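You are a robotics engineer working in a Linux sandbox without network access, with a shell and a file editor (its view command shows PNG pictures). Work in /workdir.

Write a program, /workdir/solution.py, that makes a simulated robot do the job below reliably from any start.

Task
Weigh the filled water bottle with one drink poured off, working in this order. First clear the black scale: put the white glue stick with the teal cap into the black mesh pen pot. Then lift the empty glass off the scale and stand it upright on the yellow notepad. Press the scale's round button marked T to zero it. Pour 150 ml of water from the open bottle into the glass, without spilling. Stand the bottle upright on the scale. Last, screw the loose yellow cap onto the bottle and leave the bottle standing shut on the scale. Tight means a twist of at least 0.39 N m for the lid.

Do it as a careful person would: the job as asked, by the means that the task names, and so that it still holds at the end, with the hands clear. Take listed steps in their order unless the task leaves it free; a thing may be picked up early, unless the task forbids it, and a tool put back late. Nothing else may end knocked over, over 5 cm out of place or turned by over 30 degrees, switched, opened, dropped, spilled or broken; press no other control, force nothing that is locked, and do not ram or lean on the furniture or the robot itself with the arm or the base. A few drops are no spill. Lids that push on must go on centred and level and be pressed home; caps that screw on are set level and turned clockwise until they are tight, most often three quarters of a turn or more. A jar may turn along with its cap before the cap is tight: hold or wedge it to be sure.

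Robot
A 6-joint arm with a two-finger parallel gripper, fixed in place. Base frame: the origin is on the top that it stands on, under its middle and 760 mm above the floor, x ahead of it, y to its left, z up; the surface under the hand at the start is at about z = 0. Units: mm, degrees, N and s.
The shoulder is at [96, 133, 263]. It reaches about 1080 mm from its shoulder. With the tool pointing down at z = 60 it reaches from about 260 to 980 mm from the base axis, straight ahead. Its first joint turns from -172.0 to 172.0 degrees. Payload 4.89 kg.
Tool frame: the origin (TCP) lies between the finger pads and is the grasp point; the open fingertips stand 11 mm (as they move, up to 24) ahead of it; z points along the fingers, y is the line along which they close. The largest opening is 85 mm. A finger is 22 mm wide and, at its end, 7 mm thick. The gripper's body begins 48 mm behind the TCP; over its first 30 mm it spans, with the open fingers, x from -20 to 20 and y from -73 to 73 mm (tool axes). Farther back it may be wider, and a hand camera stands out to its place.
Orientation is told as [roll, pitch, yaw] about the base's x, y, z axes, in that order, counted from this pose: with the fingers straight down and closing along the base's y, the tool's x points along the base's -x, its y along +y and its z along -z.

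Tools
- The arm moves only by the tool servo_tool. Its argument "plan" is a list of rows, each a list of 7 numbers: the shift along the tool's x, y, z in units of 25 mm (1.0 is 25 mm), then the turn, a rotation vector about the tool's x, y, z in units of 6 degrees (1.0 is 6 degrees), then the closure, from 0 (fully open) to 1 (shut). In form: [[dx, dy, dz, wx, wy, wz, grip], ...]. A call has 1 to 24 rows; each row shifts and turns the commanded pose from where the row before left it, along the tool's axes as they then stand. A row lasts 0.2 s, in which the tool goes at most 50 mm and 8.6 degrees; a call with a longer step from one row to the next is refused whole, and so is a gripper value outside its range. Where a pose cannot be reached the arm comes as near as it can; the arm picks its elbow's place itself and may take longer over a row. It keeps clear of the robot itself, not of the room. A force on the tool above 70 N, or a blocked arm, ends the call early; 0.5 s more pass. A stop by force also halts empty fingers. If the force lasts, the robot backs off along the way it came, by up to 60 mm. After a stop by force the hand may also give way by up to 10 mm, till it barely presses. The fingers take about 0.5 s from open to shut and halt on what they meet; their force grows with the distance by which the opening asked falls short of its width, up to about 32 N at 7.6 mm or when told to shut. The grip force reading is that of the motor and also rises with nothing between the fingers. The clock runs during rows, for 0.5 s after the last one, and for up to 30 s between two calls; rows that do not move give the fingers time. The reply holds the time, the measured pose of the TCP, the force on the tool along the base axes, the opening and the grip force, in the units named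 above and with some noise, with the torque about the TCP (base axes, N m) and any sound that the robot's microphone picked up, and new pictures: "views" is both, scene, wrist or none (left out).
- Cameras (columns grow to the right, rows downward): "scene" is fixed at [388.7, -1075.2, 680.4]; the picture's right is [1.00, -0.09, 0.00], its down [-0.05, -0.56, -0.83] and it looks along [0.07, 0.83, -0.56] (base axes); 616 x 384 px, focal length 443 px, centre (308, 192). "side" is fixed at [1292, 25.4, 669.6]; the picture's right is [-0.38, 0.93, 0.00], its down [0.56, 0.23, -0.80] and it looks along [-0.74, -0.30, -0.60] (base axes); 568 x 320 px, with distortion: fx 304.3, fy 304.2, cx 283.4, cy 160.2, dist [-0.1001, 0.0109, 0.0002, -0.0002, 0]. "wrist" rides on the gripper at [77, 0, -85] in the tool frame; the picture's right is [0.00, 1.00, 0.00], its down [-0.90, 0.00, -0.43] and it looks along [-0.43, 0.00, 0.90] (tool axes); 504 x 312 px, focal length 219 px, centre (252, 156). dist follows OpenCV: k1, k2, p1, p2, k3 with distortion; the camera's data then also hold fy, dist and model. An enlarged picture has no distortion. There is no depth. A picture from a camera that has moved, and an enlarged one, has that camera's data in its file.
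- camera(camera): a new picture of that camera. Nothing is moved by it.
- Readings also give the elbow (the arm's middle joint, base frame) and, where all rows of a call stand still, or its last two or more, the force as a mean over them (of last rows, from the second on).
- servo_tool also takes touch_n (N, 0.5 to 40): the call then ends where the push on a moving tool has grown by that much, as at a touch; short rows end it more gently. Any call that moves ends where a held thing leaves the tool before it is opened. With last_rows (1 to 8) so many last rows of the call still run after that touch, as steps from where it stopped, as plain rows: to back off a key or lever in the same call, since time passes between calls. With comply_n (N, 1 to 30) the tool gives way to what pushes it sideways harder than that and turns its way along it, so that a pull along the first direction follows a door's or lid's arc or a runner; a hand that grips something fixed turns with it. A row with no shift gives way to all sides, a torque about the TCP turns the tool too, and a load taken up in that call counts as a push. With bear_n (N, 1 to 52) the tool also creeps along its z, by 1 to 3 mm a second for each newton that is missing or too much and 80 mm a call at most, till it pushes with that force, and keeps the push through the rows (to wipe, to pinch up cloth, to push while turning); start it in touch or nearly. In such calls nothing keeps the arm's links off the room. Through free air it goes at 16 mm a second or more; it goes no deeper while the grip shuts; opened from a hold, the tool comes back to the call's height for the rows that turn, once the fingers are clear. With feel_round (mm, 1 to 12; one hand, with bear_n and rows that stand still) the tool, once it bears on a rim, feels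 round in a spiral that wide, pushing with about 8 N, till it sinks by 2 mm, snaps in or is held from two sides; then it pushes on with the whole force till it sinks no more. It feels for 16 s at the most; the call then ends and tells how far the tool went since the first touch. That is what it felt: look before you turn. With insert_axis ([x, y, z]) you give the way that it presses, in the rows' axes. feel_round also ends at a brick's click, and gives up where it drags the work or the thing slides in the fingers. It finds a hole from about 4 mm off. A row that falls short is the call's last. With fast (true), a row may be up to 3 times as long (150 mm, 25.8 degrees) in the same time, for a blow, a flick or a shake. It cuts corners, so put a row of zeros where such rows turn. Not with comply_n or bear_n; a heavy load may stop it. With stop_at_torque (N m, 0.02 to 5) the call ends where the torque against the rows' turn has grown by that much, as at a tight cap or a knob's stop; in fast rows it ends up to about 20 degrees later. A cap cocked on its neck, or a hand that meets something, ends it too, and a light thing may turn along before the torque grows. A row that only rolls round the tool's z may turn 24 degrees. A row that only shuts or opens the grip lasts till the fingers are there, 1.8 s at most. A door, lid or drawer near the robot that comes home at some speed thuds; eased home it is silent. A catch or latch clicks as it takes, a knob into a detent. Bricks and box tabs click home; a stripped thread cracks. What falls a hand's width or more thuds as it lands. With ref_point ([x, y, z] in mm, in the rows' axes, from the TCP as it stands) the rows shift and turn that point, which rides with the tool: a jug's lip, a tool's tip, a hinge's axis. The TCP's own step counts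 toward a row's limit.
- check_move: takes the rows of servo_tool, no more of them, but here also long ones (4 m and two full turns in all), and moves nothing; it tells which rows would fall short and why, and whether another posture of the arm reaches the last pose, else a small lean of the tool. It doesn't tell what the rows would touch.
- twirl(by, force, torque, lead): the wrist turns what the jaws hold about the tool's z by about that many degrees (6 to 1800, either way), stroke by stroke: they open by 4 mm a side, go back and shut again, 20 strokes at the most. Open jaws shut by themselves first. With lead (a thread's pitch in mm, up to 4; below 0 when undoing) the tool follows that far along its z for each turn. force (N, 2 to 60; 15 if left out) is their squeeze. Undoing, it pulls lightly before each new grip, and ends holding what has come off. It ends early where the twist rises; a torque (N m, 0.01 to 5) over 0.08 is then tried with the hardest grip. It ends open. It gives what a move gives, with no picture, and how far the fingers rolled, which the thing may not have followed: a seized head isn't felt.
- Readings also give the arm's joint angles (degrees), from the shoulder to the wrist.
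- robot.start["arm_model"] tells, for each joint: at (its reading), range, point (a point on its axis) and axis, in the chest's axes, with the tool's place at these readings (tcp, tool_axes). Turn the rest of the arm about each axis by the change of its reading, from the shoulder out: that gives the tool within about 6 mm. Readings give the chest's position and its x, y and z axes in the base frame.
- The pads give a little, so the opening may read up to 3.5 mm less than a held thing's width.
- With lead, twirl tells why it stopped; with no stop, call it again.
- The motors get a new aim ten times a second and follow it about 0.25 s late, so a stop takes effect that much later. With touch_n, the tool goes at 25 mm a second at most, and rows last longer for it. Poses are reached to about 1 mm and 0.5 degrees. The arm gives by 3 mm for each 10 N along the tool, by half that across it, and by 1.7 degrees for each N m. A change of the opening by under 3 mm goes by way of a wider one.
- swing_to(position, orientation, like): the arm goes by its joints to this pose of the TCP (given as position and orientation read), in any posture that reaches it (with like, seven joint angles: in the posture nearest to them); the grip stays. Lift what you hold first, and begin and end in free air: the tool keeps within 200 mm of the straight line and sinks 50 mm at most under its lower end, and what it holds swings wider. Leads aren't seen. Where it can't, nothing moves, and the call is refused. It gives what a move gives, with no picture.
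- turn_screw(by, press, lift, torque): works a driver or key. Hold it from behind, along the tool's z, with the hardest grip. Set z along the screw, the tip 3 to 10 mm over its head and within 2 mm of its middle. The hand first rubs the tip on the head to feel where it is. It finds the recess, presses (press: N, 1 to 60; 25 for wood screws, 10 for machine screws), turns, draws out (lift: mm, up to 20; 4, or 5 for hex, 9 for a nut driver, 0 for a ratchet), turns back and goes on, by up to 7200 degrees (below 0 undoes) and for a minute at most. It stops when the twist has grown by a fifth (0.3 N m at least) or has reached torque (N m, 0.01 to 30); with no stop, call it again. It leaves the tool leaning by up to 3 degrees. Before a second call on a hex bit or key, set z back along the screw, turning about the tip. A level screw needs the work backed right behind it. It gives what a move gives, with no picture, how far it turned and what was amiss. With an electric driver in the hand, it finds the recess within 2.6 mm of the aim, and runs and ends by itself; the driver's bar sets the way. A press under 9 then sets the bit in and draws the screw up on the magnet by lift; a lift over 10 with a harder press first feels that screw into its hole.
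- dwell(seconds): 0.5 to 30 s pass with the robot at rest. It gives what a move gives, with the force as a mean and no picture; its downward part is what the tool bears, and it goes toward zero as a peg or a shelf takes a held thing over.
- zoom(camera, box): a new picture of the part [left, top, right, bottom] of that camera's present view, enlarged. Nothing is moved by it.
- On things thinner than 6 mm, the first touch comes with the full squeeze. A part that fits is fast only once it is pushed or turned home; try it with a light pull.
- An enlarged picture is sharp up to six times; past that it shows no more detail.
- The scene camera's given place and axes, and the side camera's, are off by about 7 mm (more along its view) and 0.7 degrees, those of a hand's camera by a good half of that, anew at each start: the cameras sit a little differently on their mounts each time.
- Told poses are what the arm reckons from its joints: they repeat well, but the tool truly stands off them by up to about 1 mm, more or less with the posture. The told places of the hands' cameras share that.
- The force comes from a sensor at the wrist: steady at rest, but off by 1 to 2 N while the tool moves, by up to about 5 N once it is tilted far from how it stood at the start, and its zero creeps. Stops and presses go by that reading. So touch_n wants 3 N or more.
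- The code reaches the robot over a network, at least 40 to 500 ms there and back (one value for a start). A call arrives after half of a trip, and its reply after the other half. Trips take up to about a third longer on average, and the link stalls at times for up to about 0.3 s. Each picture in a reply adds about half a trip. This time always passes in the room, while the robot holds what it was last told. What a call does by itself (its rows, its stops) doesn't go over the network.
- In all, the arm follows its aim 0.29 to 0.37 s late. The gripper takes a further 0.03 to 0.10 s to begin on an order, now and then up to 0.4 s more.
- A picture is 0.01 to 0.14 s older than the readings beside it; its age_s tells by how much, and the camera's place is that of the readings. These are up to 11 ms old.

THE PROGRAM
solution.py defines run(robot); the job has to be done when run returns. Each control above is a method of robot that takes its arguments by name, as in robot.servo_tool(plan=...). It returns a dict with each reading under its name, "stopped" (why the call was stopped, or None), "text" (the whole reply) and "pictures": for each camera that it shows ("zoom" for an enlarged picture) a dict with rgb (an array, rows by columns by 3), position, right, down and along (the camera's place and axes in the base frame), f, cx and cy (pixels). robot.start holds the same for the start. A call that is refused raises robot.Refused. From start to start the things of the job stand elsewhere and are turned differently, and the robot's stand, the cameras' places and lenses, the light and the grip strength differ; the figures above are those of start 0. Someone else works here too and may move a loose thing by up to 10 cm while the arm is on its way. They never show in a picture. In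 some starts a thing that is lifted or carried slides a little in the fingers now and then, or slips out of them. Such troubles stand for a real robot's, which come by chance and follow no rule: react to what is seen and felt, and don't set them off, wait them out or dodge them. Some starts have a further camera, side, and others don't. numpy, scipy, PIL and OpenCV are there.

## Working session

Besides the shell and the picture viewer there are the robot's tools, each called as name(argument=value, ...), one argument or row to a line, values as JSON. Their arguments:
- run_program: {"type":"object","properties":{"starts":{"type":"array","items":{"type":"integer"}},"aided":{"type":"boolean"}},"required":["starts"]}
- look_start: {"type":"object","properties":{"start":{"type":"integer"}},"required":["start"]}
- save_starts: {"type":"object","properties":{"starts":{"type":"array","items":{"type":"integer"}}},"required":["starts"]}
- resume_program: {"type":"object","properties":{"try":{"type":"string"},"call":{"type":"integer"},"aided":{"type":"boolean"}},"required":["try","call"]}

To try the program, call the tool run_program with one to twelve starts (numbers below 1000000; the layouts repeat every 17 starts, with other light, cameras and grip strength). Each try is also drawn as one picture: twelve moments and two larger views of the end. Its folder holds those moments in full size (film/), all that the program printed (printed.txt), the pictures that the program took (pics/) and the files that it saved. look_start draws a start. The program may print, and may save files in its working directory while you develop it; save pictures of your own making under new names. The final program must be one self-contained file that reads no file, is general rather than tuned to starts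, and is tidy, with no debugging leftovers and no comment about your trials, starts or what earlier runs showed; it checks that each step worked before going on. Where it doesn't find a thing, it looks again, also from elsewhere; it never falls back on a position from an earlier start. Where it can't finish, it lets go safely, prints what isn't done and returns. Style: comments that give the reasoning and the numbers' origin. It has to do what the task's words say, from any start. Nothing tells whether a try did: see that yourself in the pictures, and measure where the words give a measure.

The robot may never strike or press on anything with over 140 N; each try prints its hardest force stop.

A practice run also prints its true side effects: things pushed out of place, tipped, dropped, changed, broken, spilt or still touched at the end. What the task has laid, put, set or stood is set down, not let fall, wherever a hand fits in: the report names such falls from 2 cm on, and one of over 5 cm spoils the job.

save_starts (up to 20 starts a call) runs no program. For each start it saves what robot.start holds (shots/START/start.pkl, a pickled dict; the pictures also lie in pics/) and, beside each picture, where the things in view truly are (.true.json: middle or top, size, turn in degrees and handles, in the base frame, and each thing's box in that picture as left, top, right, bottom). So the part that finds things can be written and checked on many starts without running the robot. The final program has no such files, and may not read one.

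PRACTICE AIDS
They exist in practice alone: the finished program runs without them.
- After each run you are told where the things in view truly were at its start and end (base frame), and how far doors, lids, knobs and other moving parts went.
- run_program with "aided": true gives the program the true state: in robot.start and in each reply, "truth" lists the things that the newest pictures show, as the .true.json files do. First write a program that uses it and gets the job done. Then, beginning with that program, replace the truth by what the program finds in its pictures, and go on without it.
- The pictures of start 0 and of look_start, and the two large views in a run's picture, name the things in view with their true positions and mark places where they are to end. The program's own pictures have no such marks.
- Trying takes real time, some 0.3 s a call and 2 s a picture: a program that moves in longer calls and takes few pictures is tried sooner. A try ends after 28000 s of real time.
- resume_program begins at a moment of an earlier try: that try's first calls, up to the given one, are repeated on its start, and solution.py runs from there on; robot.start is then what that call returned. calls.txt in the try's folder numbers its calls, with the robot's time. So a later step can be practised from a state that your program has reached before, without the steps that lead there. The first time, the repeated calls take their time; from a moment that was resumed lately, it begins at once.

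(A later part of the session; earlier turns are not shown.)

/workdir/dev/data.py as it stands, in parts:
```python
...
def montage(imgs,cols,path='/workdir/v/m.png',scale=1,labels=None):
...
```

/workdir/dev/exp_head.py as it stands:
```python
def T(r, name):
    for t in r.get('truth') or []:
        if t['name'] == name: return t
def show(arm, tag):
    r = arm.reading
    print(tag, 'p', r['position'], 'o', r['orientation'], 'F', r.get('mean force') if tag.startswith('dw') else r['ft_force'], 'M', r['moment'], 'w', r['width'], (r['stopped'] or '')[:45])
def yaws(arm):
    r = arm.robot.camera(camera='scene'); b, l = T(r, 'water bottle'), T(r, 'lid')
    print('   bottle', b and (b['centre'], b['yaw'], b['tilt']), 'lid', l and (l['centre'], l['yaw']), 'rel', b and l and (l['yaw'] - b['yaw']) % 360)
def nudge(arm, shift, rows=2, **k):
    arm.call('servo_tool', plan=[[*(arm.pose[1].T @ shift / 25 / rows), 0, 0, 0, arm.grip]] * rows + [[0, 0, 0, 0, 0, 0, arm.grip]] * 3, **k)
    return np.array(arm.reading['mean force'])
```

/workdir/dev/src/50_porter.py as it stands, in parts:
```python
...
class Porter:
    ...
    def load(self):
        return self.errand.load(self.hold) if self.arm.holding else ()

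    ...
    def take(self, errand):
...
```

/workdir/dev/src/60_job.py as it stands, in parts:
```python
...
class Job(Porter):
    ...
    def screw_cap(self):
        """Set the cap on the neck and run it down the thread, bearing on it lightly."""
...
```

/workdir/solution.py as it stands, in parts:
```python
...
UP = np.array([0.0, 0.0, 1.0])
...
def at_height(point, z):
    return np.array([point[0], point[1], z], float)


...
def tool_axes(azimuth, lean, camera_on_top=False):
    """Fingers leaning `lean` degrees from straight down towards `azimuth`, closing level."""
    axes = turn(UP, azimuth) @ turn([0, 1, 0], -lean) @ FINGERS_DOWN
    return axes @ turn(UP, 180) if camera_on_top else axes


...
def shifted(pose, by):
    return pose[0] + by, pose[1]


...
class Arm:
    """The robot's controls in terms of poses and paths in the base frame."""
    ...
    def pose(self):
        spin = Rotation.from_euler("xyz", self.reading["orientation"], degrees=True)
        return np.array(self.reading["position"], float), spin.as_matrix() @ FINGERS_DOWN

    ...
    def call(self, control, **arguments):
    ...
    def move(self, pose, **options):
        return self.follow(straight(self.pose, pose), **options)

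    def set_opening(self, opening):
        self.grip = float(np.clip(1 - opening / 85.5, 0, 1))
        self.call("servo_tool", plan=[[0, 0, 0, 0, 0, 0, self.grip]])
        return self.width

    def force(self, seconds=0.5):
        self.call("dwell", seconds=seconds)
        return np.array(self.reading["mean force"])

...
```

View /workdir/runs/017_start25/film.png

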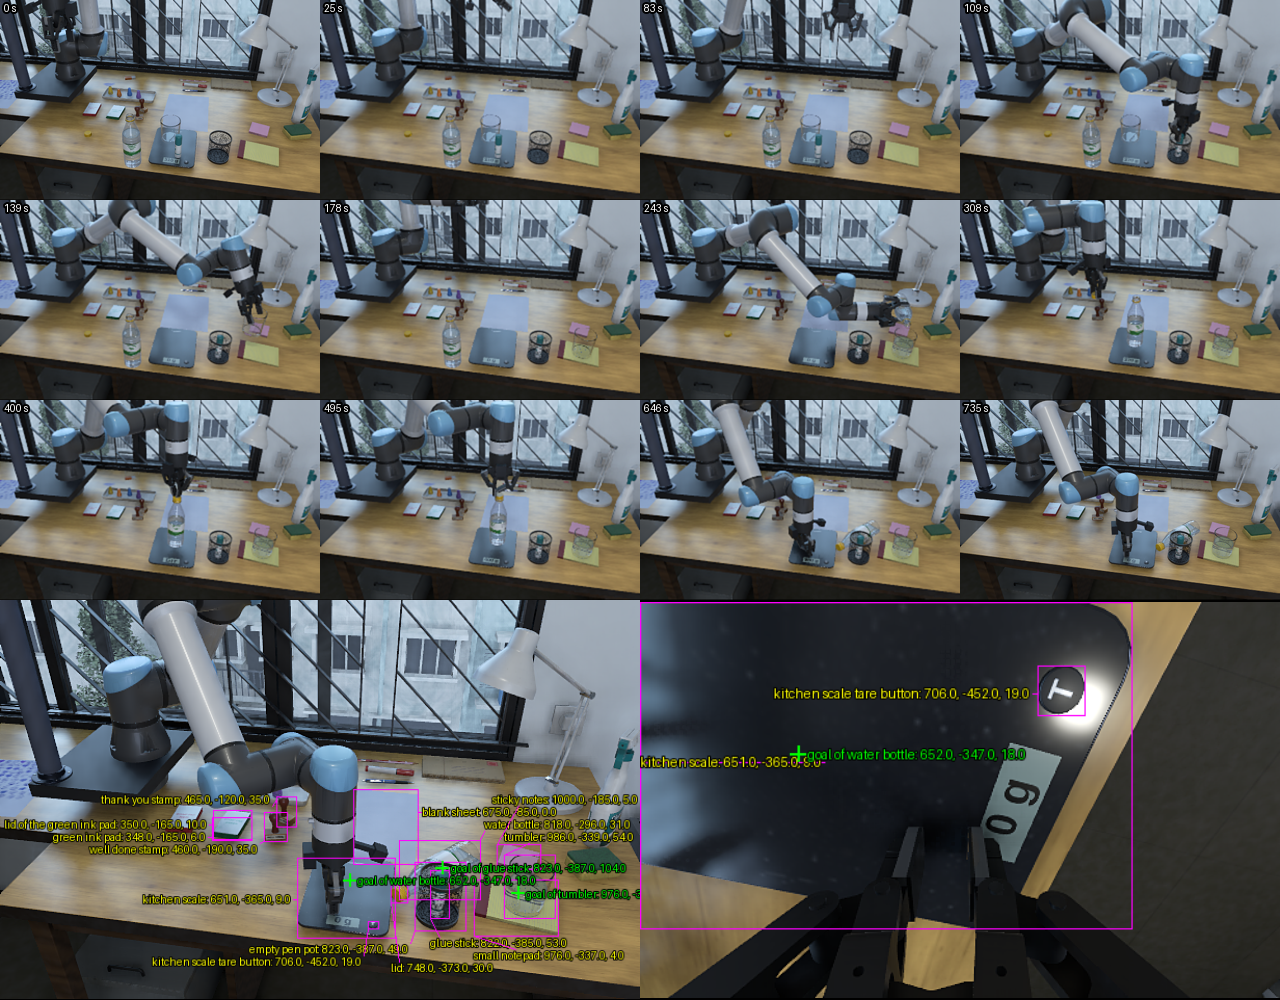

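```bash
free -m; cat /sys/fs/cgroup/memory.max /sys/fs/cgroup/memory.events /sys/fs/cgroup/memory.peak 2>/dev/null; dmesg 2>/dev/null | tail -5; nproc; df -h /workdir | tail -1; du -sh /workdir/runs; cat /workdir/dev/exp_head.py /workdir/dev/x1.py
```

```text
               total        used        free      shared  buff/cache   available
Mem:            3984         344        3621          13         239        3640
Swap:              0           0           0
2
/dev/vda        252G  2.3G   79G   3% /
816M	/workdir/runs

def T(r, name):
    for t in r.get('truth') or []:
        if t['name'] == name: return t
def show(arm, tag):
    r = arm.reading
    print(tag, 'p', r['position'], 'o', r['orientation'], 'F', r.get('mean force') if tag.startswith('dw') else r['ft_force'], 'M', r['moment'], 'w', r['width'], (r['stopped'] or '')[:45])
def yaws(arm):
    r = arm.robot.camera(camera='scene'); b, l = T(r, 'water bottle'), T(r, 'lid')
    print('   bottle', b and (b['centre'], b['yaw'], b['tilt']), 'lid', l and (l['centre'], l['yaw']), 'rel', b and l and (l['yaw'] - b['yaw']) % 360)
def nudge(arm, shift, rows=2, **k):
    arm.call('servo_tool', plan=[[*(arm.pose[1].T @ shift / 25 / rows), 0, 0, 0, arm.grip]] * rows + [[0, 0, 0, 0, 0, 0, arm.grip]] * 3, **k)
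    return np.array(arm.reading['mean force'])
def run(robot):
    arm = Arm(robot); arm.grip = 1 - 52 / 85.5
    top = at_height(arm.pose[0], 258)
    arm.move((top + 12 * UP, arm.pose[1]), speed=50)
    arm.set_opening(21)
    arm.move((top + 10 * UP, arm.pose[1] @ turn(UP, -140)), spin=40)
    zero = arm.force(); show(arm, 'dw free')
    arm.move((top - 8 * UP, arm.pose[1]), speed=8, touch_n=3.5); show(arm, 'touch'); yaws(arm)
    f = arm.force() - zero
    for want in (20, 40, 55, 63, 66, 66):
        f = nudge(arm, np.array([0.3 * f[0], 0.3 * f[1], -0.25 * (want - f[2])])) - zero; show(arm, 'dw press')
    yaws(arm)
    for i in range(8):
        arm.call('servo_tool', plan=[[0, 0, 0, 0, 0, 0.5, arm.grip]] * 2); show(arm, 'turn')
        f = arm.force(1) - zero; show(arm, 'dw')
        if i % 2: yaws(arm)
    arm.move(shifted(arm.pose, 60 * UP), speed=50); yaws(arm)
```

```bash
cd /workdir/dev; cat > x1.py <<'E'
def bear_down(arm, zero, press):
    felt = arm.force() - zero
    for i in range(12):
        if abs(felt[2] - press) < 1.5 and math.hypot(felt[0], felt[1]) < 1.8: break
        arm.nudge(np.clip(0.42 * (felt - press * UP), (-2, -2, -7), (2, 2, 7)), rest=3)
        felt = arm.reading["mean force"] - zero
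        if arm.pose[0][2] < 252: break
    show(arm, 'dw pressed %d' % i)
def run(robot):
    arm = Arm(robot); arm.grip = 1 - 52 / 85.5
    top = at_height(arm.pose[0], 259)
    arm.move((top + 12 * UP, arm.pose[1]), speed=50)
    for opening, rows in ((12, 2), (12, 4), (6, 2), (16, 2)):
        r = arm.robot.camera(camera='scene'); top = at_height(T(r, 'lid')['centre'], 259) + [0.7, -1.5, 0]
        arm.set_opening(opening)
        arm.move((top + 10 * UP, tool_axes(-82, 0)), spin=40)
        zero = arm.force(); show(arm, 'dw free %d' % opening)
        arm.move((top - 8 * UP, arm.pose[1]), speed=8, touch_n=3.5); show(arm, 'touch'); yaws(arm)
        for i in range(6 if rows == 2 else 3):
            bear_down(arm, zero, 64)
            arm.call('servo_tool', plan=[[0, 0, 0, 0, 0, 0.5 if rows == 2 else 1, arm.grip]] * rows); show(arm, 'turn'); yaws(arm)
            if arm.pose[0][2] < 254: break
        for _ in range(2): arm.move(shifted(arm.pose, 40 * UP), speed=50)
        yaws(arm)
E
cat src/[123]*.py exp_head.py x1.py > ../solution.py
```

```text
(no output)
```

resume_program(
  try="017_start25",
  call=156,
  aided=true,
)

```text
start 25: the program ran to its end; ended at 549 s after 138 calls; force stops 0; side effects: none; picture: runs/018_start25/film.png
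truly, at the start (base frame, mm): glue stick middle [671.0, -422.0, 67.0], turned -78.0 degrees; empty pen pot middle [821.0, -384.0, 49.0], turned -142.0 degrees; tumbler middle [629.0, -328.0, 64.0], turned 118.0 degrees; small notepad middle [976.0, -337.0, 4.0], turned 79.0 degrees; kitchen scale tare button middle [705.0, -451.0, 19.0], slid to -0.0 (shut 0.0, open 2.0); water bottle middle [508.0, -466.0, 107.0], turned 18.0 degrees; kitchen scale pan top [650.0, -347.0, 18.0], turned 0.0 degrees
truly, at the end (base frame, mm): glue stick middle [820.0, -383.0, 53.0], turned -68.0 degrees; empty pen pot middle [821.0, -384.0, 49.0], turned -142.0 degrees; tumbler middle [986.0, -339.0, 54.0], turned 125.0 degrees; small notepad middle [976.0, -337.0, 4.0], turned 79.0 degrees; kitchen scale tare button middle [705.0, -451.0, 19.0], slid to -0.0 (shut 0.0, open 2.0); water bottle middle [657.0, -351.0, 125.0], turned -36.0 degrees; kitchen scale pan top [650.0, -347.0, 18.0], turned 0.0 degrees; lid middle [657.0, -351.0, 228.0], turned -164.0 degrees; kitchen scale middle [650.0, -365.0, 9.0], turned 0.0 degrees; well done stamp middle [460.0, -190.0, 35.0], turned 14.0 degrees; blank sheet middle [675.0, -85.0, 0.0], its own corners [[570.0, -233.0, 0.0], [780.0, -234.0, 0.0], [780.0, 63.0, 0.0], [570.0, 63.0, 0.0]], 100% lying open; thank you stamp middle [465.0, -120.0, 35.0], turned -27.0 degrees
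truly, parts that move: kitchen scale tare button slides from 0 (shut) to 2 (open) mm: -0 at the start, -0 to 1.5 on the way, -0 at the end; spray bottle trigger turns from 0 (shut) to 20 (open) degrees: -0 at the start, -0 to -0 on the way, -0 at the end; desk lamp switch slides from 0 (shut) to 2 (open) mm: -0 at the start, -0 to -0 on the way, -0 at the end
-117.4] F [-1.6, 0.1, 62.2] M [0.12, -0.11, 0.32] w 0.0 
   bottle ([656.0, -351.0, 124.0], -1.0, 0) lid ([656.0, -351.0, 228.0], -129.0) rel 232.0
   bottle ([655.0, -351.0, 125.0], -2.0, 0) lid ([655.0, -351.0, 228.0], -129.0) rel 233.0
dw free 16 p [655.8, -352.3, 268.9] o [-0.1, 0.2, -82.0] F [-0.63, 0.19, 0.01] M [-0.07, -0.12, 0.0] w 16.1 
touch p [656.0, -352.7, 259.2] o [-0.1, 0.2, -82.0] F [-0.4, 0.4, 0.5] M [-0.05, -0.04, -0.01] w 16.1 stopped in row 11: the force on the tool chan
   bottle ([655.0, -351.0, 125.0], -2.0, 0) lid ([656.0, -351.0, 228.0], -129.0) rel 233.0
dw pressed 7 p [655.5, -352.5, 258.1] o [0.9, -0.9, -82.0] F [-0.66, 1.15, 64.36] M [0.27, 0.09, 0.0] w 17.2 
turn p [655.3, -352.2, 258.1] o [1.0, -0.7, -86.9] F [-0.9, -0.3, 63.7] M [0.21, 0.06, 0.41] w 17.2 
   bottle ([656.0, -351.0, 124.0], -6.0, 0) lid ([656.0, -351.0, 228.0], -134.0) rel 232.0
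dw pressed 0 p [655.2, -352.2, 258.1] o [1.0, -0.7, -87.4] F [-0.82, -0.16, 63.93] M [0.17, 0.08, 0.16] w 17.6 
turn p [655.5, -352.2, 258.0] o [1.3, -0.7, -93.2] F [-2.7, 1.3, 64.1] M [0.25, 0.15, 0.37] w 17.6 
   bottle ([656.0, -351.0, 124.0], -12.0, 0) lid ([657.0, -351.0, 228.0], -140.0) rel 232.0
dw pressed 1 p [655.0, -351.7, 257.8] o [1.5, -0.7, -93.8] F [-0.77, -0.05, 64.61] M [0.26, 0.06, 0.05] w 18.0 
turn p [654.7, -352.0, 257.8] o [1.5, -0.5, -99.2] F [-1.6, 1.1, 64.7] M [0.25, 0.02, 0.5] w 18.0 
   bottle ([656.0, -351.0, 124.0], -17.0, 0) lid ([656.0, -351.0, 228.0], -146.0) rel 231.0
dw pressed 0 p [654.6, -352.1, 257.8] o [1.6, -0.5, -99.8] F [-1.31, 1.16, 64.71] M [0.27, 0.03, 0.21] w 18.0 
turn p [654.6, -351.6, 257.8] o [1.4, -0.6, -105.2] F [-0.4, 0.3, 64.5] M [0.2, 0.07, 0.45] w 18.0 
   bottle ([656.0, -351.0, 124.0], -23.0, 0) lid ([656.0, -351.0, 228.0], -152.0) rel 231.0
dw pressed 0 p [654.6, -352.0, 257.8] o [1.5, -0.5, -105.7] F [-0.78, 1.1, 64.61] M [0.26, 0.04, 0.16] w 18.0 
turn p [654.8, -351.6, 257.8] o [1.6, -0.4, -111.1] F [-1.9, 1.3, 64.8] M [0.21, 0.04, 0.46] w 18.0 
   bottle ([656.0, -351.0, 124.0], -29.0, 0) lid ([656.0, -351.0, 228.0], -157.0) rel 232.0
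dw pressed 0 p [654.7, -351.8, 257.7] o [1.6, -0.3, -111.7] F [-1.69, 1.4, 64.97] M [0.21, 0.03, 0.18] w 18.0 
turn p [654.6, -351.7, 257.7] o [1.9, -0.2, -117.0] F [-1.3, 2.0, 64.7] M [0.13, -0.04, 0.46] w 18.4 
   bottle ([657.0, -351.0, 124.0], -35.0, 0) lid ([657.0, -351.0, 228.0], -163.0) rel 232.0
   bottle ([657.0, -351.0, 125.0], -36.0, 0) lid ([657.0, -351.0, 228.0], -164.0) rel 232.0
```

```bash
cd /workdir/runs; cut -c1-130 018_start25/printed.txt | head -90
```

```text
dw free 12 p [652.4, -351.6, 268.5] o [0.0, 0.0, -81.9] F [-0.26, 0.36, 0.16] M [-0.04, -0.03, -0.04] w 12.0 
touch p [653.0, -351.4, 259.5] o [0.0, 0.0, -81.9] F [0.0, 0.0, 0.7] M [0.03, -0.04, -0.02] w 12.0 stopped in row 10: the force on
   bottle ([652.0, -350.0, 125.0], 15.0, 0) lid ([652.0, -350.0, 228.0], -98.0) rel 247.0
dw pressed 8 p [648.5, -352.3, 256.7] o [1.3, -0.9, -82.0] F [-1.22, 0.62, 63.66] M [0.27, 0.01, -0.01] w 15.1 
turn p [648.3, -352.1, 256.6] o [1.7, -0.7, -87.5] F [-1.5, 0.5, 63.7] M [0.26, -0.03, 0.22] w 15.1 
   bottle ([653.0, -350.0, 124.0], 15.0, 0) lid ([653.0, -350.0, 228.0], -103.0) rel 242.0
dw pressed 0 p [648.4, -352.0, 256.6] o [1.5, -0.8, -87.8] F [-1.41, 0.56, 63.6] M [0.25, 0.0, 0.07] w 15.1 
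turn p [648.5, -351.7, 256.3] o [1.5, -0.7, -93.5] F [-1.6, 0.8, 63.4] M [0.22, -0.05, 0.3] w 15.6 
   bottle ([653.0, -350.0, 124.0], 14.0, 0) lid ([653.0, -350.0, 228.0], -108.0) rel 238.0
dw pressed 0 p [648.4, -351.7, 256.3] o [1.5, -0.7, -93.8] F [-1.59, 0.88, 63.52] M [0.2, -0.06, 0.1] w 15.6 
turn p [648.3, -351.5, 256.0] o [1.5, -0.7, -99.4] F [-1.9, 0.7, 63.2] M [0.2, -0.06, 0.31] w 16.1 
   bottle ([653.0, -350.0, 124.0], 13.0, 0) lid ([653.0, -350.0, 228.0], -109.0) rel 238.0
dw pressed 0 p [648.1, -351.4, 256.0] o [1.8, -0.7, -99.8] F [-1.9, 0.34, 63.67] M [0.2, -0.12, 0.12] w 16.1 
turn p [647.9, -351.3, 256.1] o [2.0, -0.6, -105.2] F [-2.4, 1.2, 63.9] M [0.18, -0.07, 0.33] w 16.3 
   bottle ([653.0, -350.0, 124.0], 12.0, 0) lid ([654.0, -350.0, 228.0], -111.0) rel 237.0
dw pressed 1 p [647.4, -351.2, 256.0] o [1.8, -0.3, -106.0] F [-0.83, 0.54, 63.54] M [0.12, -0.14, 0.11] w 16.3 
turn p [647.3, -350.9, 256.1] o [1.9, -0.3, -111.3] F [-1.7, 0.0, 63.7] M [0.15, -0.13, 0.38] w 16.3 
   bottle ([654.0, -350.0, 124.0], 11.0, 0) lid ([654.0, -350.0, 228.0], -112.0) rel 237.0
dw pressed 0 p [647.2, -350.9, 256.1] o [2.1, -0.3, -111.8] F [-1.84, 0.57, 63.84] M [0.15, -0.13, 0.13] w 16.3 
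turn p [647.2, -351.1, 256.1] o [2.1, -0.1, -117.1] F [-2.1, 1.8, 63.8] M [0.04, -0.1, 0.33] w 16.3 
   bottle ([654.0, -350.0, 124.0], 10.0, 0) lid ([654.0, -351.0, 228.0], -114.0) rel 236.0
   bottle ([653.0, -350.0, 125.0], 9.0, 0) lid ([653.0, -350.0, 228.0], -114.0) rel 237.0
dw free 12 p [653.7, -351.5, 269.2] o [0.1, 0.2, -81.8] F [-0.36, 0.15, -0.05] M [-0.04, -0.06, -0.01] w 12.0 
touch p [653.8, -351.5, 259.4] o [0.1, 0.2, -81.8] F [0.1, 0.2, 0.5] M [-0.03, 0.02, -0.01] w 12.0 stopped in row 11: the force on
   bottle ([653.0, -350.0, 125.0], 9.0, 0) lid ([653.0, -350.0, 228.0], -114.0) rel 237.0
dw pressed 8 p [651.3, -351.7, 257.5] o [1.6, -0.9, -81.9] F [-0.27, 0.78, 63.82] M [0.25, -0.13, -0.02] w 13.7 
turn p [651.6, -351.3, 256.8] o [1.7, -0.3, -105.3] F [-2.0, 0.9, 62.9] M [0.1, -0.08, 0.36] w 15.1 
   bottle ([654.0, -351.0, 124.0], 8.0, 0) lid ([655.0, -351.0, 228.0], -119.0) rel 233.0
dw pressed 1 p [651.2, -351.2, 256.8] o [1.7, -0.4, -105.8] F [-0.33, 1.33, 63.69] M [0.06, -0.14, 0.02] w 15.1 
turn p [651.3, -350.9, 256.3] o [1.7, -0.1, -129.1] F [-1.9, 1.2, 63.6] M [-0.02, -0.17, 0.38] w 15.1 
   bottle ([654.0, -351.0, 124.0], 6.0, 0) lid ([655.0, -351.0, 228.0], -121.0) rel 233.0
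dw pressed 1 p [650.5, -351.2, 256.2] o [1.8, 0.2, -129.8] F [-0.14, 1.47, 63.59] M [-0.05, -0.09, 0.05] w 15.1 
turn p [650.2, -351.0, 256.2] o [2.1, 0.7, -153.3] F [0.9, -1.3, 62.6] M [-0.12, -0.08, 0.35] w 15.1 
   bottle ([654.0, -351.0, 124.0], 5.0, 0) lid ([653.0, -351.0, 228.0], -122.0) rel 233.0
   bottle ([654.0, -351.0, 125.0], 4.0, 0) lid ([654.0, -351.0, 228.0], -123.0) rel 233.0
dw free 6 p [655.0, -352.2, 268.8] o [-0.3, 0.0, -81.9] F [-0.31, 0.37, -0.13] M [-0.05, -0.07, -0.02] w 6.0 
touch p [655.3, -352.7, 259.2] o [-0.3, 0.0, -81.9] F [-0.5, 0.2, 0.3] M [-0.02, -0.07, -0.01] w 6.0 stopped in row 11: the force 
   bottle ([654.0, -351.0, 125.0], 4.0, 0) lid ([654.0, -351.0, 228.0], -123.0) rel 233.0
dw pressed 8 p [654.2, -352.8, 258.0] o [0.9, -0.6, -81.9] F [-1.16, 0.58, 64.36] M [0.21, 0.02, -0.03] w 0.0 
turn p [653.5, -352.7, 257.8] o [1.2, -0.7, -87.2] F [-1.8, 0.1, 64.5] M [0.23, 0.0, 0.26] w 0.0 
   bottle ([655.0, -351.0, 124.0], 4.0, 0) lid ([655.0, -351.0, 228.0], -123.0) rel 233.0
dw pressed 0 p [653.5, -352.8, 257.8] o [1.2, -0.7, -87.6] F [-1.67, 0.14, 64.65] M [0.24, 0.0, 0.11] w 0.0 
turn p [653.4, -352.9, 257.8] o [1.3, -0.5, -93.4] F [-3.2, 0.4, 64.9] M [0.17, 0.04, 0.31] w 0.0 
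   bottle ([655.0, -351.0, 124.0], 3.0, 0) lid ([656.0, -351.0, 228.0], -124.0) rel 233.0
dw pressed 1 p [653.0, -352.9, 257.8] o [1.4, -0.5, -93.9] F [-1.55, 0.21, 62.61] M [0.18, -0.04, 0.02] w 0.0 
turn p [652.6, -353.1, 258.0] o [1.4, -0.4, -99.1] F [-1.5, 1.0, 62.9] M [0.12, -0.01, 0.31] w 0.0 
   bottle ([655.0, -351.0, 124.0], 2.0, 0) lid ([655.0, -351.0, 228.0], -125.0) rel 233.0
dw pressed 0 p [652.4, -353.0, 258.0] o [1.6, -0.4, -99.7] F [-1.12, 0.37, 62.89] M [0.16, -0.03, 0.12] w 0.0 
turn p [652.6, -352.8, 258.0] o [1.4, -0.4, -105.3] F [-3.2, 0.4, 62.6] M [0.15, -0.04, 0.29] w 0.0 
   bottle ([656.0, -351.0, 124.0], 1.0, 0) lid ([656.0, -351.0, 228.0], -126.0) rel 233.0
dw pressed 1 p [652.2, -352.9, 258.0] o [1.5, -0.4, -105.8] F [-1.53, 0.9, 65.03] M [0.13, -0.06, 0.04] w 0.0 
turn p [651.3, -352.9, 257.9] o [1.7, -0.4, -111.3] F [-1.9, 1.4, 64.7] M [0.11, -0.07, 0.26] w 0.0 
   bottle ([656.0, -351.0, 124.0], 0.0, 0) lid ([656.0, -351.0, 228.0], -127.0) rel 233.0
dw pressed 1 p [650.9, -352.4, 257.9] o [1.8, -0.3, -111.8] F [-0.21, 0.48, 62.61] M [0.18, -0.13, 0.03] w 0.0 
turn p [650.9, -352.3, 257.9] o [1.7, -0.1, -117.4] F [-1.6, 0.1, 62.2] M [0.12, -0.11, 0.32] w 0.0 
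   bottle ([656.0, -351.0, 124.0], -1.0, 0) lid ([656.0, -351.0, 228.0], -129.0) rel 232.0
   bottle ([655.0, -351.0, 125.0], -2.0, 0) lid ([655.0, -351.0, 228.0], -129.0) rel 233.0
dw free 16 p [655.8, -352.3, 268.9] o [-0.1, 0.2, -82.0] F [-0.63, 0.19, 0.01] M [-0.07, -0.12, 0.0] w 16.1 
touch p [656.0, -352.7, 259.2] o [-0.1, 0.2, -82.0] F [-0.4, 0.4, 0.5] M [-0.05, -0.04, -0.01] w 16.1 stopped in row 11: the force
   bottle ([655.0, -351.0, 125.0], -2.0, 0) lid ([656.0, -351.0, 228.0], -129.0) rel 233.0
dw pressed 7 p [655.5, -352.5, 258.1] o [0.9, -0.9, -82.0] F [-0.66, 1.15, 64.36] M [0.27, 0.09, 0.0] w 17.2 
turn p [655.3, -352.2, 258.1] o [1.0, -0.7, -86.9] F [-0.9, -0.3, 63.7] M [0.21, 0.06, 0.41] w 17.2 
   bottle ([656.0, -351.0, 124.0], -6.0, 0) lid ([656.0, -351.0, 228.0], -134.0) rel 232.0
dw pressed 0 p [655.2, -352.2, 258.1] o [1.0, -0.7, -87.4] F [-0.82, -0.16, 63.93] M [0.17, 0.08, 0.16] w 17.6 
turn p [655.5, -352.2, 258.0] o [1.3, -0.7, -93.2] F [-2.7, 1.3, 64.1] M [0.25, 0.15, 0.37] w 17.6 
   bottle ([656.0, -351.0, 124.0], -12.0, 0) lid ([657.0, -351.0, 228.0], -140.0) rel 232.0
dw pressed 1 p [655.0, -351.7, 257.8] o [1.5, -0.7, -93.8] F [-0.77, -0.05, 64.61] M [0.26, 0.06, 0.05] w 18.0 
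turn p [654.7, -352.0, 257.8] o [1.5, -0.5, -99.2] F [-1.6, 1.1, 64.7] M [0.25, 0.02, 0.5] w 18.0 
   bottle ([656.0, -351.0, 124.0], -17.0, 0) lid ([656.0, -351.0, 228.0], -146.0) rel 231.0
dw pressed 0 p [654.6, -352.1, 257.8] o [1.6, -0.5, -99.8] F [-1.31, 1.16, 64.71] M [0.27, 0.03, 0.21] w 18.0 
turn p [654.6, -351.6, 257.8] o [1.4, -0.6, -105.2] F [-0.4, 0.3, 64.5] M [0.2, 0.07, 0.45] w 18.0 
   bottle ([656.0, -351.0, 124.0], -23.0, 0) lid ([656.0, -351.0, 228.0], -152.0) rel 231.0
dw pressed 0 p [654.6, -352.0, 257.8] o [1.5, -0.5, -105.7] F [-0.78, 1.1, 64.61] M [0.26, 0.04, 0.16] w 18.0 
turn p [654.8, -351.6, 257.8] o [1.6, -0.4, -111.1] F [-1.9, 1.3, 64.8] M [0.21, 0.04, 0.46] w 18.0 
   bottle ([656.0, -351.0, 124.0], -29.0, 0) lid ([656.0, -351.0, 228.0], -157.0) rel 232.0
dw pressed 0 p [654.7, -351.8, 257.7] o [1.6, -0.3, -111.7] F [-1.69, 1.4, 64.97] M [0.21, 0.03, 0.18] w 18.0 
turn p [654.6, -351.7, 257.7] o [1.9, -0.2, -117.0] F [-1.3, 2.0, 64.7] M [0.13, -0.04, 0.46] w 18.4 
   bottle ([657.0, -351.0, 124.0], -35.0, 0) lid ([657.0, -351.0, 228.0], -163.0) rel 232.0
   bottle ([657.0, -351.0, 125.0], -36.0, 0) lid ([657.0, -351.0, 228.0], -164.0) rel 232.0
```

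```bash
cd /workdir/dev; cat > tw.py <<'E'
import sys,re,numpy as np
for d in sys.argv[1:]:
    L=open(d.rstrip('/')+'/log.txt').read().split('\n')
    R=[]
    for l in L:
        m=re.match(r'(\d+) [\d.]+ (\w+) (.*?) p (\S+) o (\S+) F (\S+) M (\S+) w (\S+) (\S+)',l)
        if m: R.append((int(m[1]),m[2],m[3].strip(),*[np.array(eval(m[i]+',')) for i in (4,5,6,7)],float(m[8]),float(m[9])))
    rolls=[i for i,r in enumerate(R) if r[1]=='sv' and r[2]=='2' and r[5][2]>30]
    if not rolls: continue
    t=max(i for i in range(rolls[0]) if 'touch_n' in R[i][2]); ax=np.radians(R[t][4][2])
    y=np.array([-np.sin(ax),np.cos(ax)]); x=np.array([np.cos(ax),np.sin(ax)])
    grip=max(r[8] for r in R[t-14:t])
    print(d[-11:],'call',R[t][0],'g%.0f'%grip,'z0 %.2f'%R[t][6][2],' | '.join('%.2f w%.1f x%+.1f y%+.1f z%+.1f'%(R[i][6][2],R[i][7],(R[i][3]-R[t][3])[:2]@x,(R[i][3]-R[t][3])[:2]@y,(R[i][3]-R[t][3])[2]) for i in rolls[:5]))
E
python3 tw.py ../runs/01[4-7]_start*
```

```text
Traceback (most recent call last):
  File "/workdir/dev/tw.py", line 3, in <module>
    L=open(d.rstrip('/')+'/log.txt').read().split('\n')
      ~~~~^^^^^^^^^^^^^^^^^^^^^^^^^^
FileNotFoundError: [Errno 2] No such file or directory: '../runs/015_start9/log.txt'
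```

```bash
cd /workdir/dev; python3 tw.py ../runs/01[467]_start*
```

```text
016_start11 call 163 g38 z0 0.02 0.25 w22.8 x-0.4 y-1.2 z-1.1 | 0.39 w23.1 x-1.0 y-1.2 z-1.2 | 0.48 w23.1 x-0.7 y-1.3 z-1.3 | 0.50 w23.1 x-0.2 y-1.8 z-1.3
016_start12 call 158 g40 z0 0.03 0.25 w23.2 x+0.2 y-0.3 z-0.9 | 0.36 w23.2 x-0.5 y-0.0 z-0.9 | 0.51 w23.2 x-0.1 y+0.1 z-1.0 | 0.49 w23.5 x-0.3 y+0.3 z-1.0
016_start14 call 164 g34 z0 0.02 0.19 w23.9 x-0.5 y-3.5 z-2.4 | 0.38 w23.9 x-0.7 y-3.6 z-2.5 | 0.45 w23.9 x-0.7 y-3.2 z-2.7 | 0.42 w24.7 x-1.2 y-3.1 z-2.8
016_start16 call 155 g36 z0 0.01 0.23 w24.1 x-0.5 y-1.1 z-1.7 | 0.29 w23.7 x-0.3 y-1.0 z-1.7 | 0.48 w23.7 x-0.1 y-1.2 z-1.8 | 0.47 w23.1 x-0.4 y-1.2 z-1.8
017_start18 call 164 g32 z0 0.00 0.26 w25.1 x-0.3 y-1.6 z-1.5 | 0.39 w24.8 x-0.1 y-0.6 z-1.4 | 0.50 w25.1 x-0.2 y-0.8 z-1.5 | 0.50 w25.1 x-0.4 y-0.5 z-1.5
017_start20 call 163 g35 z0 0.01 0.24 w24.8 x-0.4 y-2.9 z-2.3 | 0.40 w25.2 x-0.6 y-3.2 z-2.4 | 0.49 w25.2 x-0.9 y-3.2 z-2.5 | 0.50 w25.2 x-0.8 y-3.2 z-2.6
017_start21 call 158 g34 z0 0.01 0.19 w23.9 x-0.6 y-1.3 z-1.4 | 0.41 w23.9 x-0.7 y-1.5 z-1.5 | 0.52 w24.4 x-0.9 y-1.3 z-1.6 | 0.48 w24.4 x-0.9 y-1.8 z-1.7
017_start23 call 157 g32 z0 0.00 0.24 w24.8 x-1.0 y-1.2 z-1.6 | 0.39 w25.2 x-0.9 y-1.2 z-1.7 | 0.47 w24.8 x-0.6 y-0.8 z-1.8 | 0.46 w25.2 x-1.7 y-1.3 z-1.8
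017_start24 call 163 g31 z0 0.02 0.28 w23.9 x-0.6 y-1.8 z-1.6 | 0.41 w23.9 x-0.8 y-1.9 z-1.7 | 0.42 w24.4 x-0.6 y-1.9 z-1.8 | 0.52 w24.4 x-0.6 y-2.1 z-1.8
017_start25 call 162 g39 z0 0.01 0.23 w24.0 x-0.3 y-3.0 z-2.2 | 0.37 w24.0 x-0.4 y-2.8 z-2.3 | 0.41 w23.6 x-1.2 y-2.9 z-2.5 | 0.42 w24.4 x-1.4 y-2.6 z-2.8 | 0.37 w24.8 x-1.6 y-2.8 z-2.8
017_start26 call 158 g34 z0 0.01 0.27 w26.1 x-0.6 y-3.3 z-2.7 | 0.40 w26.1 x-0.9 y-3.5 z-2.8 | 0.49 w26.1 x-0.9 y-3.7 z-2.9 | 0.49 w26.4 x-0.8 y-3.4 z-3.1
017_start27 call 161 g31 z0 -0.02 0.27 w26.4 x+0.1 y-3.2 z-2.7 | 0.40 w26.4 x-0.5 y-3.1 z-2.6 | 0.46 w26.4 x-0.8 y-3.4 z-2.7 | 0.44 w26.4 x-0.5 y-2.8 z-2.7
```

```bash
cd /workdir/dev; cat > x1.py <<'E'
def bear_down(arm, zero, press, level):
    felt = arm.force() - zero
    for i in range(12):
        tilt = np.degrees(np.cross(arm.pose[1][:, 2], -UP)) * level
        if abs(felt[2] - press) < 1.5 and math.hypot(felt[0], felt[1]) < 1.8 and np.linalg.norm(tilt) < 0.5: break
        shift = np.clip(0.42 * (felt - press * UP), (-2, -2, -7), (2, 2, 7))
        row = [*(arm.pose[1].T @ shift / 50), *(arm.pose[1].T @ tilt / 12), arm.grip]
        arm.call("servo_tool", plan=[row] * 2 + [[0] * 6 + [arm.grip]] * 3)
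        felt = arm.reading["mean force"] - zero
        if arm.pose[0][2] < 252: break
    if i > 2: show(arm, 'dw pressed %d' % i)
def show(arm, tag):
    r = arm.reading
    print(tag, 'p', *r['position'], 'o', *r['orientation'], 'F', *(r.get('mean force') if tag.startswith('dw') else r['ft_force']), 'M', *r['moment'], 'w', r['width'], (r['stopped'] or '')[:20])
def run(robot):
    arm = Arm(robot); arm.grip = 1 - 52 / 85.5
    top = at_height(arm.pose[0], 259)
    arm.move((top + 12 * UP, arm.pose[1]), speed=50)
    for opening, level, off in ((18, 1, 0), (18, 0, 0), (21, 1, 0), (15, 1, 0), (18, 1, 2), (18, 1, -2)):
        r = arm.robot.camera(camera='scene'); top = at_height(T(r, 'lid')['centre'], 259) + [off, 0, 0]
        arm.set_opening(opening)
        arm.move((top + 10 * UP, tool_axes(-82, 0)), spin=40)
        zero = arm.force(); print('== opening', opening, 'level', level, 'zero', arm.reading['moment'])
        arm.move((top - 8 * UP, arm.pose[1]), speed=8, touch_n=3.5); show(arm, 'touch'); yaws(arm)
        for i in range(6):
            bear_down(arm, zero, 64, level)
            arm.call('servo_tool', plan=[[0, 0, 0, 0, 0, 0.5, arm.grip]] * 2); show(arm, 'turn')
            if arm.pose[0][2] < 254: break
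        yaws(arm)
        for _ in range(2): arm.move(shifted(arm.pose, 40 * UP), speed=50)
E
cat src/[123]*.py exp_head.py x1.py > ../solution.py
```

```text
(no output)
```

resume_program(
  try="017_start25",
  call=156,
  aided=true,
)

```text
start 25: the program ran to its end; ended at 628 s after 175 calls; force stops 0; side effects: none; picture: runs/019_start25/film.png
truly, at the start (base frame, mm): glue stick middle [671.0, -422.0, 67.0], turned -78.0 degrees; empty pen pot middle [821.0, -384.0, 49.0], turned -142.0 degrees; tumbler middle [629.0, -328.0, 64.0], turned 118.0 degrees; small notepad middle [976.0, -337.0, 4.0], turned 79.0 degrees; kitchen scale tare button middle [705.0, -451.0, 19.0], slid to -0.0 (shut 0.0, open 2.0); water bottle middle [508.0, -466.0, 107.0], turned 18.0 degrees; kitchen scale pan top [650.0, -347.0, 18.0], turned 0.0 degrees
truly, at the end (base frame, mm): glue stick middle [820.0, -383.0, 53.0], turned -68.0 degrees; empty pen pot middle [821.0, -384.0, 49.0], turned -142.0 degrees; tumbler middle [986.0, -339.0, 54.0], turned 125.0 degrees; small notepad middle [976.0, -337.0, 4.0], turned 79.0 degrees; kitchen scale tare button middle [705.0, -452.0, 19.0], slid to -0.0 (shut 0.0, open 2.0); water bottle middle [658.0, -353.0, 125.0], turned -98.0 degrees; kitchen scale pan top [650.0, -347.0, 18.0], turned 0.0 degrees; lid middle [658.0, -353.0, 228.0], turned 134.0 degrees; kitchen scale middle [650.0, -365.0, 9.0], turned 0.0 degrees; well done stamp middle [460.0, -190.0, 35.0], turned 14.0 degrees; blank sheet middle [675.0, -85.0, 0.0], its own corners [[570.0, -233.0, 0.0], [780.0, -234.0, 0.0], [780.0, 63.0, 0.0], [570.0, 63.0, 0.0]], 100% lying open; thank you stamp middle [465.0, -120.0, 35.0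], turned -27.0 degrees
truly, parts that move: kitchen scale tare button slides from 0 (shut) to 2 (open) mm: -0 at the start, -0 to -0 on the way, -0 at the end
 0.01 -0.13 -0.01 w 16.8 
turn p 655.1 -353.6 257.9 o 0.0 -0.3 -87.0 F 0.3 1.2 65.5 M 0.07 -0.14 0.43 w 16.8 
turn p 656.1 -354.0 258.0 o -0.4 -0.2 -93.1 F 0.3 0.3 63.6 M 0.05 0.16 0.42 w 16.3 
turn p 655.9 -353.9 258.0 o -0.4 -0.3 -99.2 F -0.2 -0.8 63.2 M 0.03 0.12 0.45 w 16.3 
turn p 655.7 -354.2 257.9 o -0.6 0.0 -105.2 F -0.5 -1.0 63.5 M -0.03 0.13 0.43 w 16.8 
turn p 655.3 -353.9 258.1 o 0.4 0.0 -111.3 F -1.7 1.0 63.7 M 0.0 -0.13 0.37 w 16.8 
turn p 655.7 -353.7 258.0 o 0.5 0.0 -117.0 F -0.9 1.8 63.9 M 0.07 -0.15 0.42 w 16.8 
   bottle ([656.0, -354.0, 124.0], -56.0, 0) lid ([656.0, -354.0, 228.0], 176.0) rel 232.0
== opening 18 level 1 zero [-0.05, -0.05, -0.01]
touch p 658.4 -352.9 259.0 o 0.2 -0.4 -82.0 F -0.3 0.2 0.8 M 0.0 -0.01 -0.01 w 18.0 stopped in row 10: t
   bottle ([656.0, -353.0, 125.0], -57.0, 0) lid ([656.0, -353.0, 228.0], 175.0) rel 232.0
dw pressed 6 p 658.6 -353.3 257.9 o 0.3 -0.1 -82.0 F -0.99 0.57 63.61 M 0.07 0.02 -0.01 w 19.2 
turn p 658.5 -353.3 257.9 o 0.3 -0.2 -87.1 F 0.0 1.0 63.4 M 0.04 -0.06 0.43 w 19.2 
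turn p 658.5 -353.3 257.9 o 0.3 -0.2 -93.1 F 0.3 0.3 63.3 M 0.1 -0.07 0.44 w 19.2 
turn p 658.6 -353.3 257.9 o 0.4 -0.1 -99.1 F 0.2 0.8 63.4 M 0.01 -0.12 0.45 w 19.2 
turn p 659.0 -353.4 257.9 o 0.3 -0.1 -105.1 F -0.2 0.2 63.9 M 0.04 -0.05 0.41 w 19.2 
turn p 658.9 -353.7 257.9 o 0.3 0.0 -111.0 F 0.6 0.2 63.2 M 0.04 -0.08 0.44 w 19.2 
turn p 658.8 -353.7 257.9 o 0.4 -0.1 -117.1 F 1.1 0.5 63.1 M -0.01 -0.15 0.46 w 19.2 
   bottle ([657.0, -353.0, 124.0], -91.0, 0) lid ([657.0, -353.0, 228.0], 141.0) rel 232.0
== opening 18 level 1 zero [-0.05, -0.05, -0.01]
touch p 655.1 -352.9 259.2 o 0.4 -0.2 -82.1 F -0.3 0.2 0.5 M -0.02 -0.03 0.0 w 18.4 stopped in row 10: t
   bottle ([657.0, -353.0, 125.0], -92.0, 0) lid ([657.0, -353.0, 228.0], 140.0) rel 232.0
dw pressed 6 p 653.0 -353.8 257.1 o 0.0 -0.4 -82.2 F -1.15 1.12 63.46 M 0.12 0.07 -0.01 w 21.1 
turn p 652.9 -353.8 256.9 o 0.1 -0.3 -87.4 F -1.2 1.1 63.4 M 0.08 0.07 0.27 w 20.8 
turn p 652.9 -353.7 256.7 o 0.1 -0.2 -93.3 F -1.2 0.0 61.6 M 0.12 0.1 0.38 w 21.1 
turn p 652.7 -354.2 256.3 o 0.1 0.0 -99.2 F -0.9 0.5 63.5 M 0.05 0.06 0.37 w 22.1 
turn p 652.6 -354.3 255.9 o 0.2 0.2 -105.0 F -1.4 0.0 62.9 M 0.08 0.03 0.3 w 22.8 
turn p 652.5 -354.0 255.1 o 0.2 0.0 -111.4 F -1.1 0.9 60.7 M 0.01 -0.02 0.26 w 23.2 
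turn p 652.5 -353.9 254.3 o -0.4 0.1 -117.7 F -0.5 0.3 62.1 M 0.0 0.03 0.02 w 24.8 
   bottle ([658.0, -353.0, 124.0], -98.0, 0) lid ([658.0, -354.0, 228.0], 134.0) rel 232.0
```

```bash
cd /workdir/runs; cut -c1-130 019_start25/printed.txt | head -50
```

```text
== opening 18 level 1 zero [-0.04, -0.04, -0.03]
touch p 652.2 -350.4 259.4 o 0.0 0.0 -82.1 F -0.3 -0.1 0.7 M 0.03 -0.04 -0.02 w 18.0 stopped in row 11: t
   bottle ([652.0, -350.0, 125.0], 15.0, 0) lid ([652.0, -350.0, 228.0], -98.0) rel 247.0
dw pressed 7 p 650.1 -351.4 257.2 o -0.1 0.0 -82.2 F -0.17 0.14 63.9 M 0.01 -0.02 -0.02 w 20.8 
turn p 650.1 -351.3 257.1 o 0.1 0.2 -87.6 F -1.3 0.5 64.1 M -0.04 -0.02 0.21 w 20.8 
turn p 650.0 -350.9 257.1 o -0.1 0.1 -93.3 F -0.8 0.6 64.1 M -0.02 -0.05 0.31 w 20.8 
turn p 649.7 -351.0 257.0 o 0.2 0.0 -99.2 F -0.3 1.7 64.4 M 0.07 -0.07 0.44 w 21.1 
turn p 650.0 -351.0 256.9 o -0.1 0.1 -105.3 F 0.6 0.7 61.7 M 0.02 0.07 0.39 w 21.1 
turn p 650.0 -350.8 256.5 o 0.1 0.0 -111.2 F -0.3 0.7 64.2 M 0.05 0.01 0.43 w 21.6 
turn p 649.5 -350.8 256.2 o 0.2 0.2 -117.3 F 0.2 0.6 63.8 M -0.05 -0.06 0.35 w 22.1 
   bottle ([653.0, -350.0, 124.0], 6.0, 0) lid ([653.0, -351.0, 228.0], -121.0) rel 233.0
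== opening 18 level 0 zero [-0.03, -0.07, -0.02]
touch p 652.7 -349.7 259.2 o 0.0 0.1 -81.8 F -0.6 0.0 1.0 M 0.01 -0.09 -0.01 w 18.0 stopped in row 11: t
   bottle ([653.0, -351.0, 125.0], 5.0, 0) lid ([653.0, -351.0, 228.0], -122.0) rel 233.0
dw pressed 7 p 648.6 -350.2 256.5 o 1.5 -1.0 -81.9 F -0.67 0.56 63.17 M 0.26 -0.15 -0.01 w 21.6 
turn p 649.0 -350.0 256.5 o 1.3 -0.8 -87.5 F -1.7 0.7 63.5 M 0.19 -0.09 0.3 w 20.4 
turn p 649.0 -350.3 256.1 o 1.4 -0.4 -93.2 F -1.4 2.1 62.8 M 0.15 -0.1 0.33 w 21.1 
turn p 648.5 -349.6 255.8 o 1.8 -0.6 -99.3 F -0.4 0.4 63.7 M 0.1 -0.15 0.27 w 21.6 
turn p 648.3 -349.4 255.4 o 1.9 -0.3 -105.2 F 0.5 0.6 62.7 M 0.01 -0.18 0.25 w 22.3 
turn p 648.9 -349.3 254.0 o 1.8 -0.4 -111.8 F 0.3 0.5 61.2 M 0.06 -0.13 0.09 w 25.2 
turn p 649.0 -349.4 253.3 o 1.8 -0.1 -117.0 F -0.6 0.7 63.0 M -0.05 -0.12 0.36 w 26.8 
   bottle ([654.0, -351.0, 124.0], 0.0, 0) lid ([654.0, -351.0, 228.0], -128.0) rel 232.0
== opening 21 level 1 zero [-0.05, -0.04, -0.01]
touch p 654.4 -351.8 258.8 o -0.1 -0.1 -82.2 F -0.1 0.3 0.7 M -0.03 -0.02 0.0 w 21.1 stopped in row 11: t
   bottle ([654.0, -351.0, 125.0], -1.0, 0) lid ([654.0, -351.0, 228.0], -128.0) rel 233.0
dw pressed 7 p 651.6 -352.7 257.0 o 0.0 -0.1 -82.2 F -1.17 1.01 63.99 M 0.05 0.01 -0.02 w 24.0 
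turn p 651.5 -352.5 256.9 o -0.3 -0.1 -87.1 F -0.3 0.0 63.8 M 0.0 0.04 0.46 w 24.0 
turn p 651.2 -352.7 256.9 o 0.0 0.0 -93.2 F -0.2 -0.2 63.5 M 0.0 -0.04 0.41 w 24.0 
turn p 651.2 -352.6 256.9 o -0.2 -0.2 -99.0 F 0.4 -1.0 63.7 M 0.02 0.01 0.43 w 24.0 
turn p 651.4 -352.3 256.7 o -0.1 -0.2 -104.9 F -0.9 -0.9 63.2 M 0.03 0.0 0.44 w 24.4 
turn p 651.6 -352.8 256.3 o 0.0 -0.1 -111.1 F -1.7 0.9 63.2 M -0.01 0.01 0.41 w 24.8 
turn p 651.5 -352.5 255.9 o -0.3 -0.1 -117.2 F -0.9 0.2 61.5 M -0.01 0.01 0.38 w 25.2 
   bottle ([655.0, -353.0, 124.0], -21.0, 0) lid ([655.0, -353.0, 228.0], -150.0) rel 231.0
== opening 15 level 1 zero [-0.07, -0.02, -0.02]
touch p 655.1 -353.2 259.2 o -0.1 -0.2 -82.2 F -0.4 0.1 0.7 M 0.0 -0.04 0.0 w 14.8 stopped in row 11: t
   bottle ([655.0, -353.0, 125.0], -22.0, 0) lid ([655.0, -353.0, 228.0], -150.0) rel 232.0
dw pressed 7 p 654.7 -353.6 257.9 o 0.2 -0.1 -82.2 F 0.18 0.83 63.94 M 0.01 -0.13 -0.01 w 16.8 
turn p 655.1 -353.6 257.9 o 0.0 -0.3 -87.0 F 0.3 1.2 65.5 M 0.07 -0.14 0.43 w 16.8 
turn p 656.1 -354.0 258.0 o -0.4 -0.2 -93.1 F 0.3 0.3 63.6 M 0.05 0.16 0.42 w 16.3 
turn p 655.9 -353.9 258.0 o -0.4 -0.3 -99.2 F -0.2 -0.8 63.2 M 0.03 0.12 0.45 w 16.3 
turn p 655.7 -354.2 257.9 o -0.6 0.0 -105.2 F -0.5 -1.0 63.5 M -0.03 0.13 0.43 w 16.8 
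turn p 655.3 -353.9 258.1 o 0.4 0.0 -111.3 F -1.7 1.0 63.7 M 0.0 -0.13 0.37 w 16.8 
turn p 655.7 -353.7 258.0 o 0.5 0.0 -117.0 F -0.9 1.8 63.9 M 0.07 -0.15 0.42 w 16.8 
   bottle ([656.0, -354.0, 124.0], -56.0, 0) lid ([656.0, -354.0, 228.0], 176.0) rel 232.0
== opening 18 level 1 zero [-0.05, -0.05, -0.01]
touch p 658.4 -352.9 259.0 o 0.2 -0.4 -82.0 F -0.3 0.2 0.8 M 0.0 -0.01 -0.01 w 18.0 stopped in row 10: t
   bottle ([656.0, -353.0, 125.0], -57.0, 0) lid ([656.0, -353.0, 228.0], 175.0) rel 232.0
dw pressed 6 p 658.6 -353.3 257.9 o 0.3 -0.1 -82.0 F -0.99 0.57 63.61 M 0.07 0.02 -0.01 w 19.2 
turn p 658.5 -353.3 257.9 o 0.3 -0.2 -87.1 F 0.0 1.0 63.4 M 0.04 -0.06 0.43 w 19.2 
turn p 658.5 -353.3 257.9 o 0.3 -0.2 -93.1 F 0.3 0.3 63.3 M 0.1 -0.07 0.44 w 19.2 
```

```bash
cd /workdir/dev; cat > v5.py <<'E'
from vz import *
ims=[];labs=[]
for run in ('017_start19',):
    L=load(run,r'close_bottle.screw_cap.take.*enlarged')
    for s in L[:6]: ims.append(s['pic']['rgb']); labs.append(s['call'])
L=load('017_start22',r'look_round.views_along')
for s in L[17:35]:
    if 'glue stick' in s['seen'] and len(ims)<12: ims.append(s['pic']['rgb']); labs.append(s['call'])
print([i.shape for i in ims], L[-1]['truth']['glue stick'])
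montage([cv2.resize(i,(504,312)) for i in ims],3,labels=labs,scale=.9)
E
python3 v5.py
```

```text
[(312, 504, 3), (312, 504, 3), (312, 504, 3), (312, 504, 3), (312, 504, 3), (312, 504, 3), (312, 504, 3), (312, 504, 3), (312, 504, 3), (312, 504, 3), (312, 504, 3), (312, 504, 3)] {'name': 'glue stick', 'centre': [1005.0, -215.0, 13.0], 'size': [25.0, 24.0, 97.0], 'yaw': 117.0, 'tilt': 90, 'foot_top_z': [-2.0, 27.0]}
```

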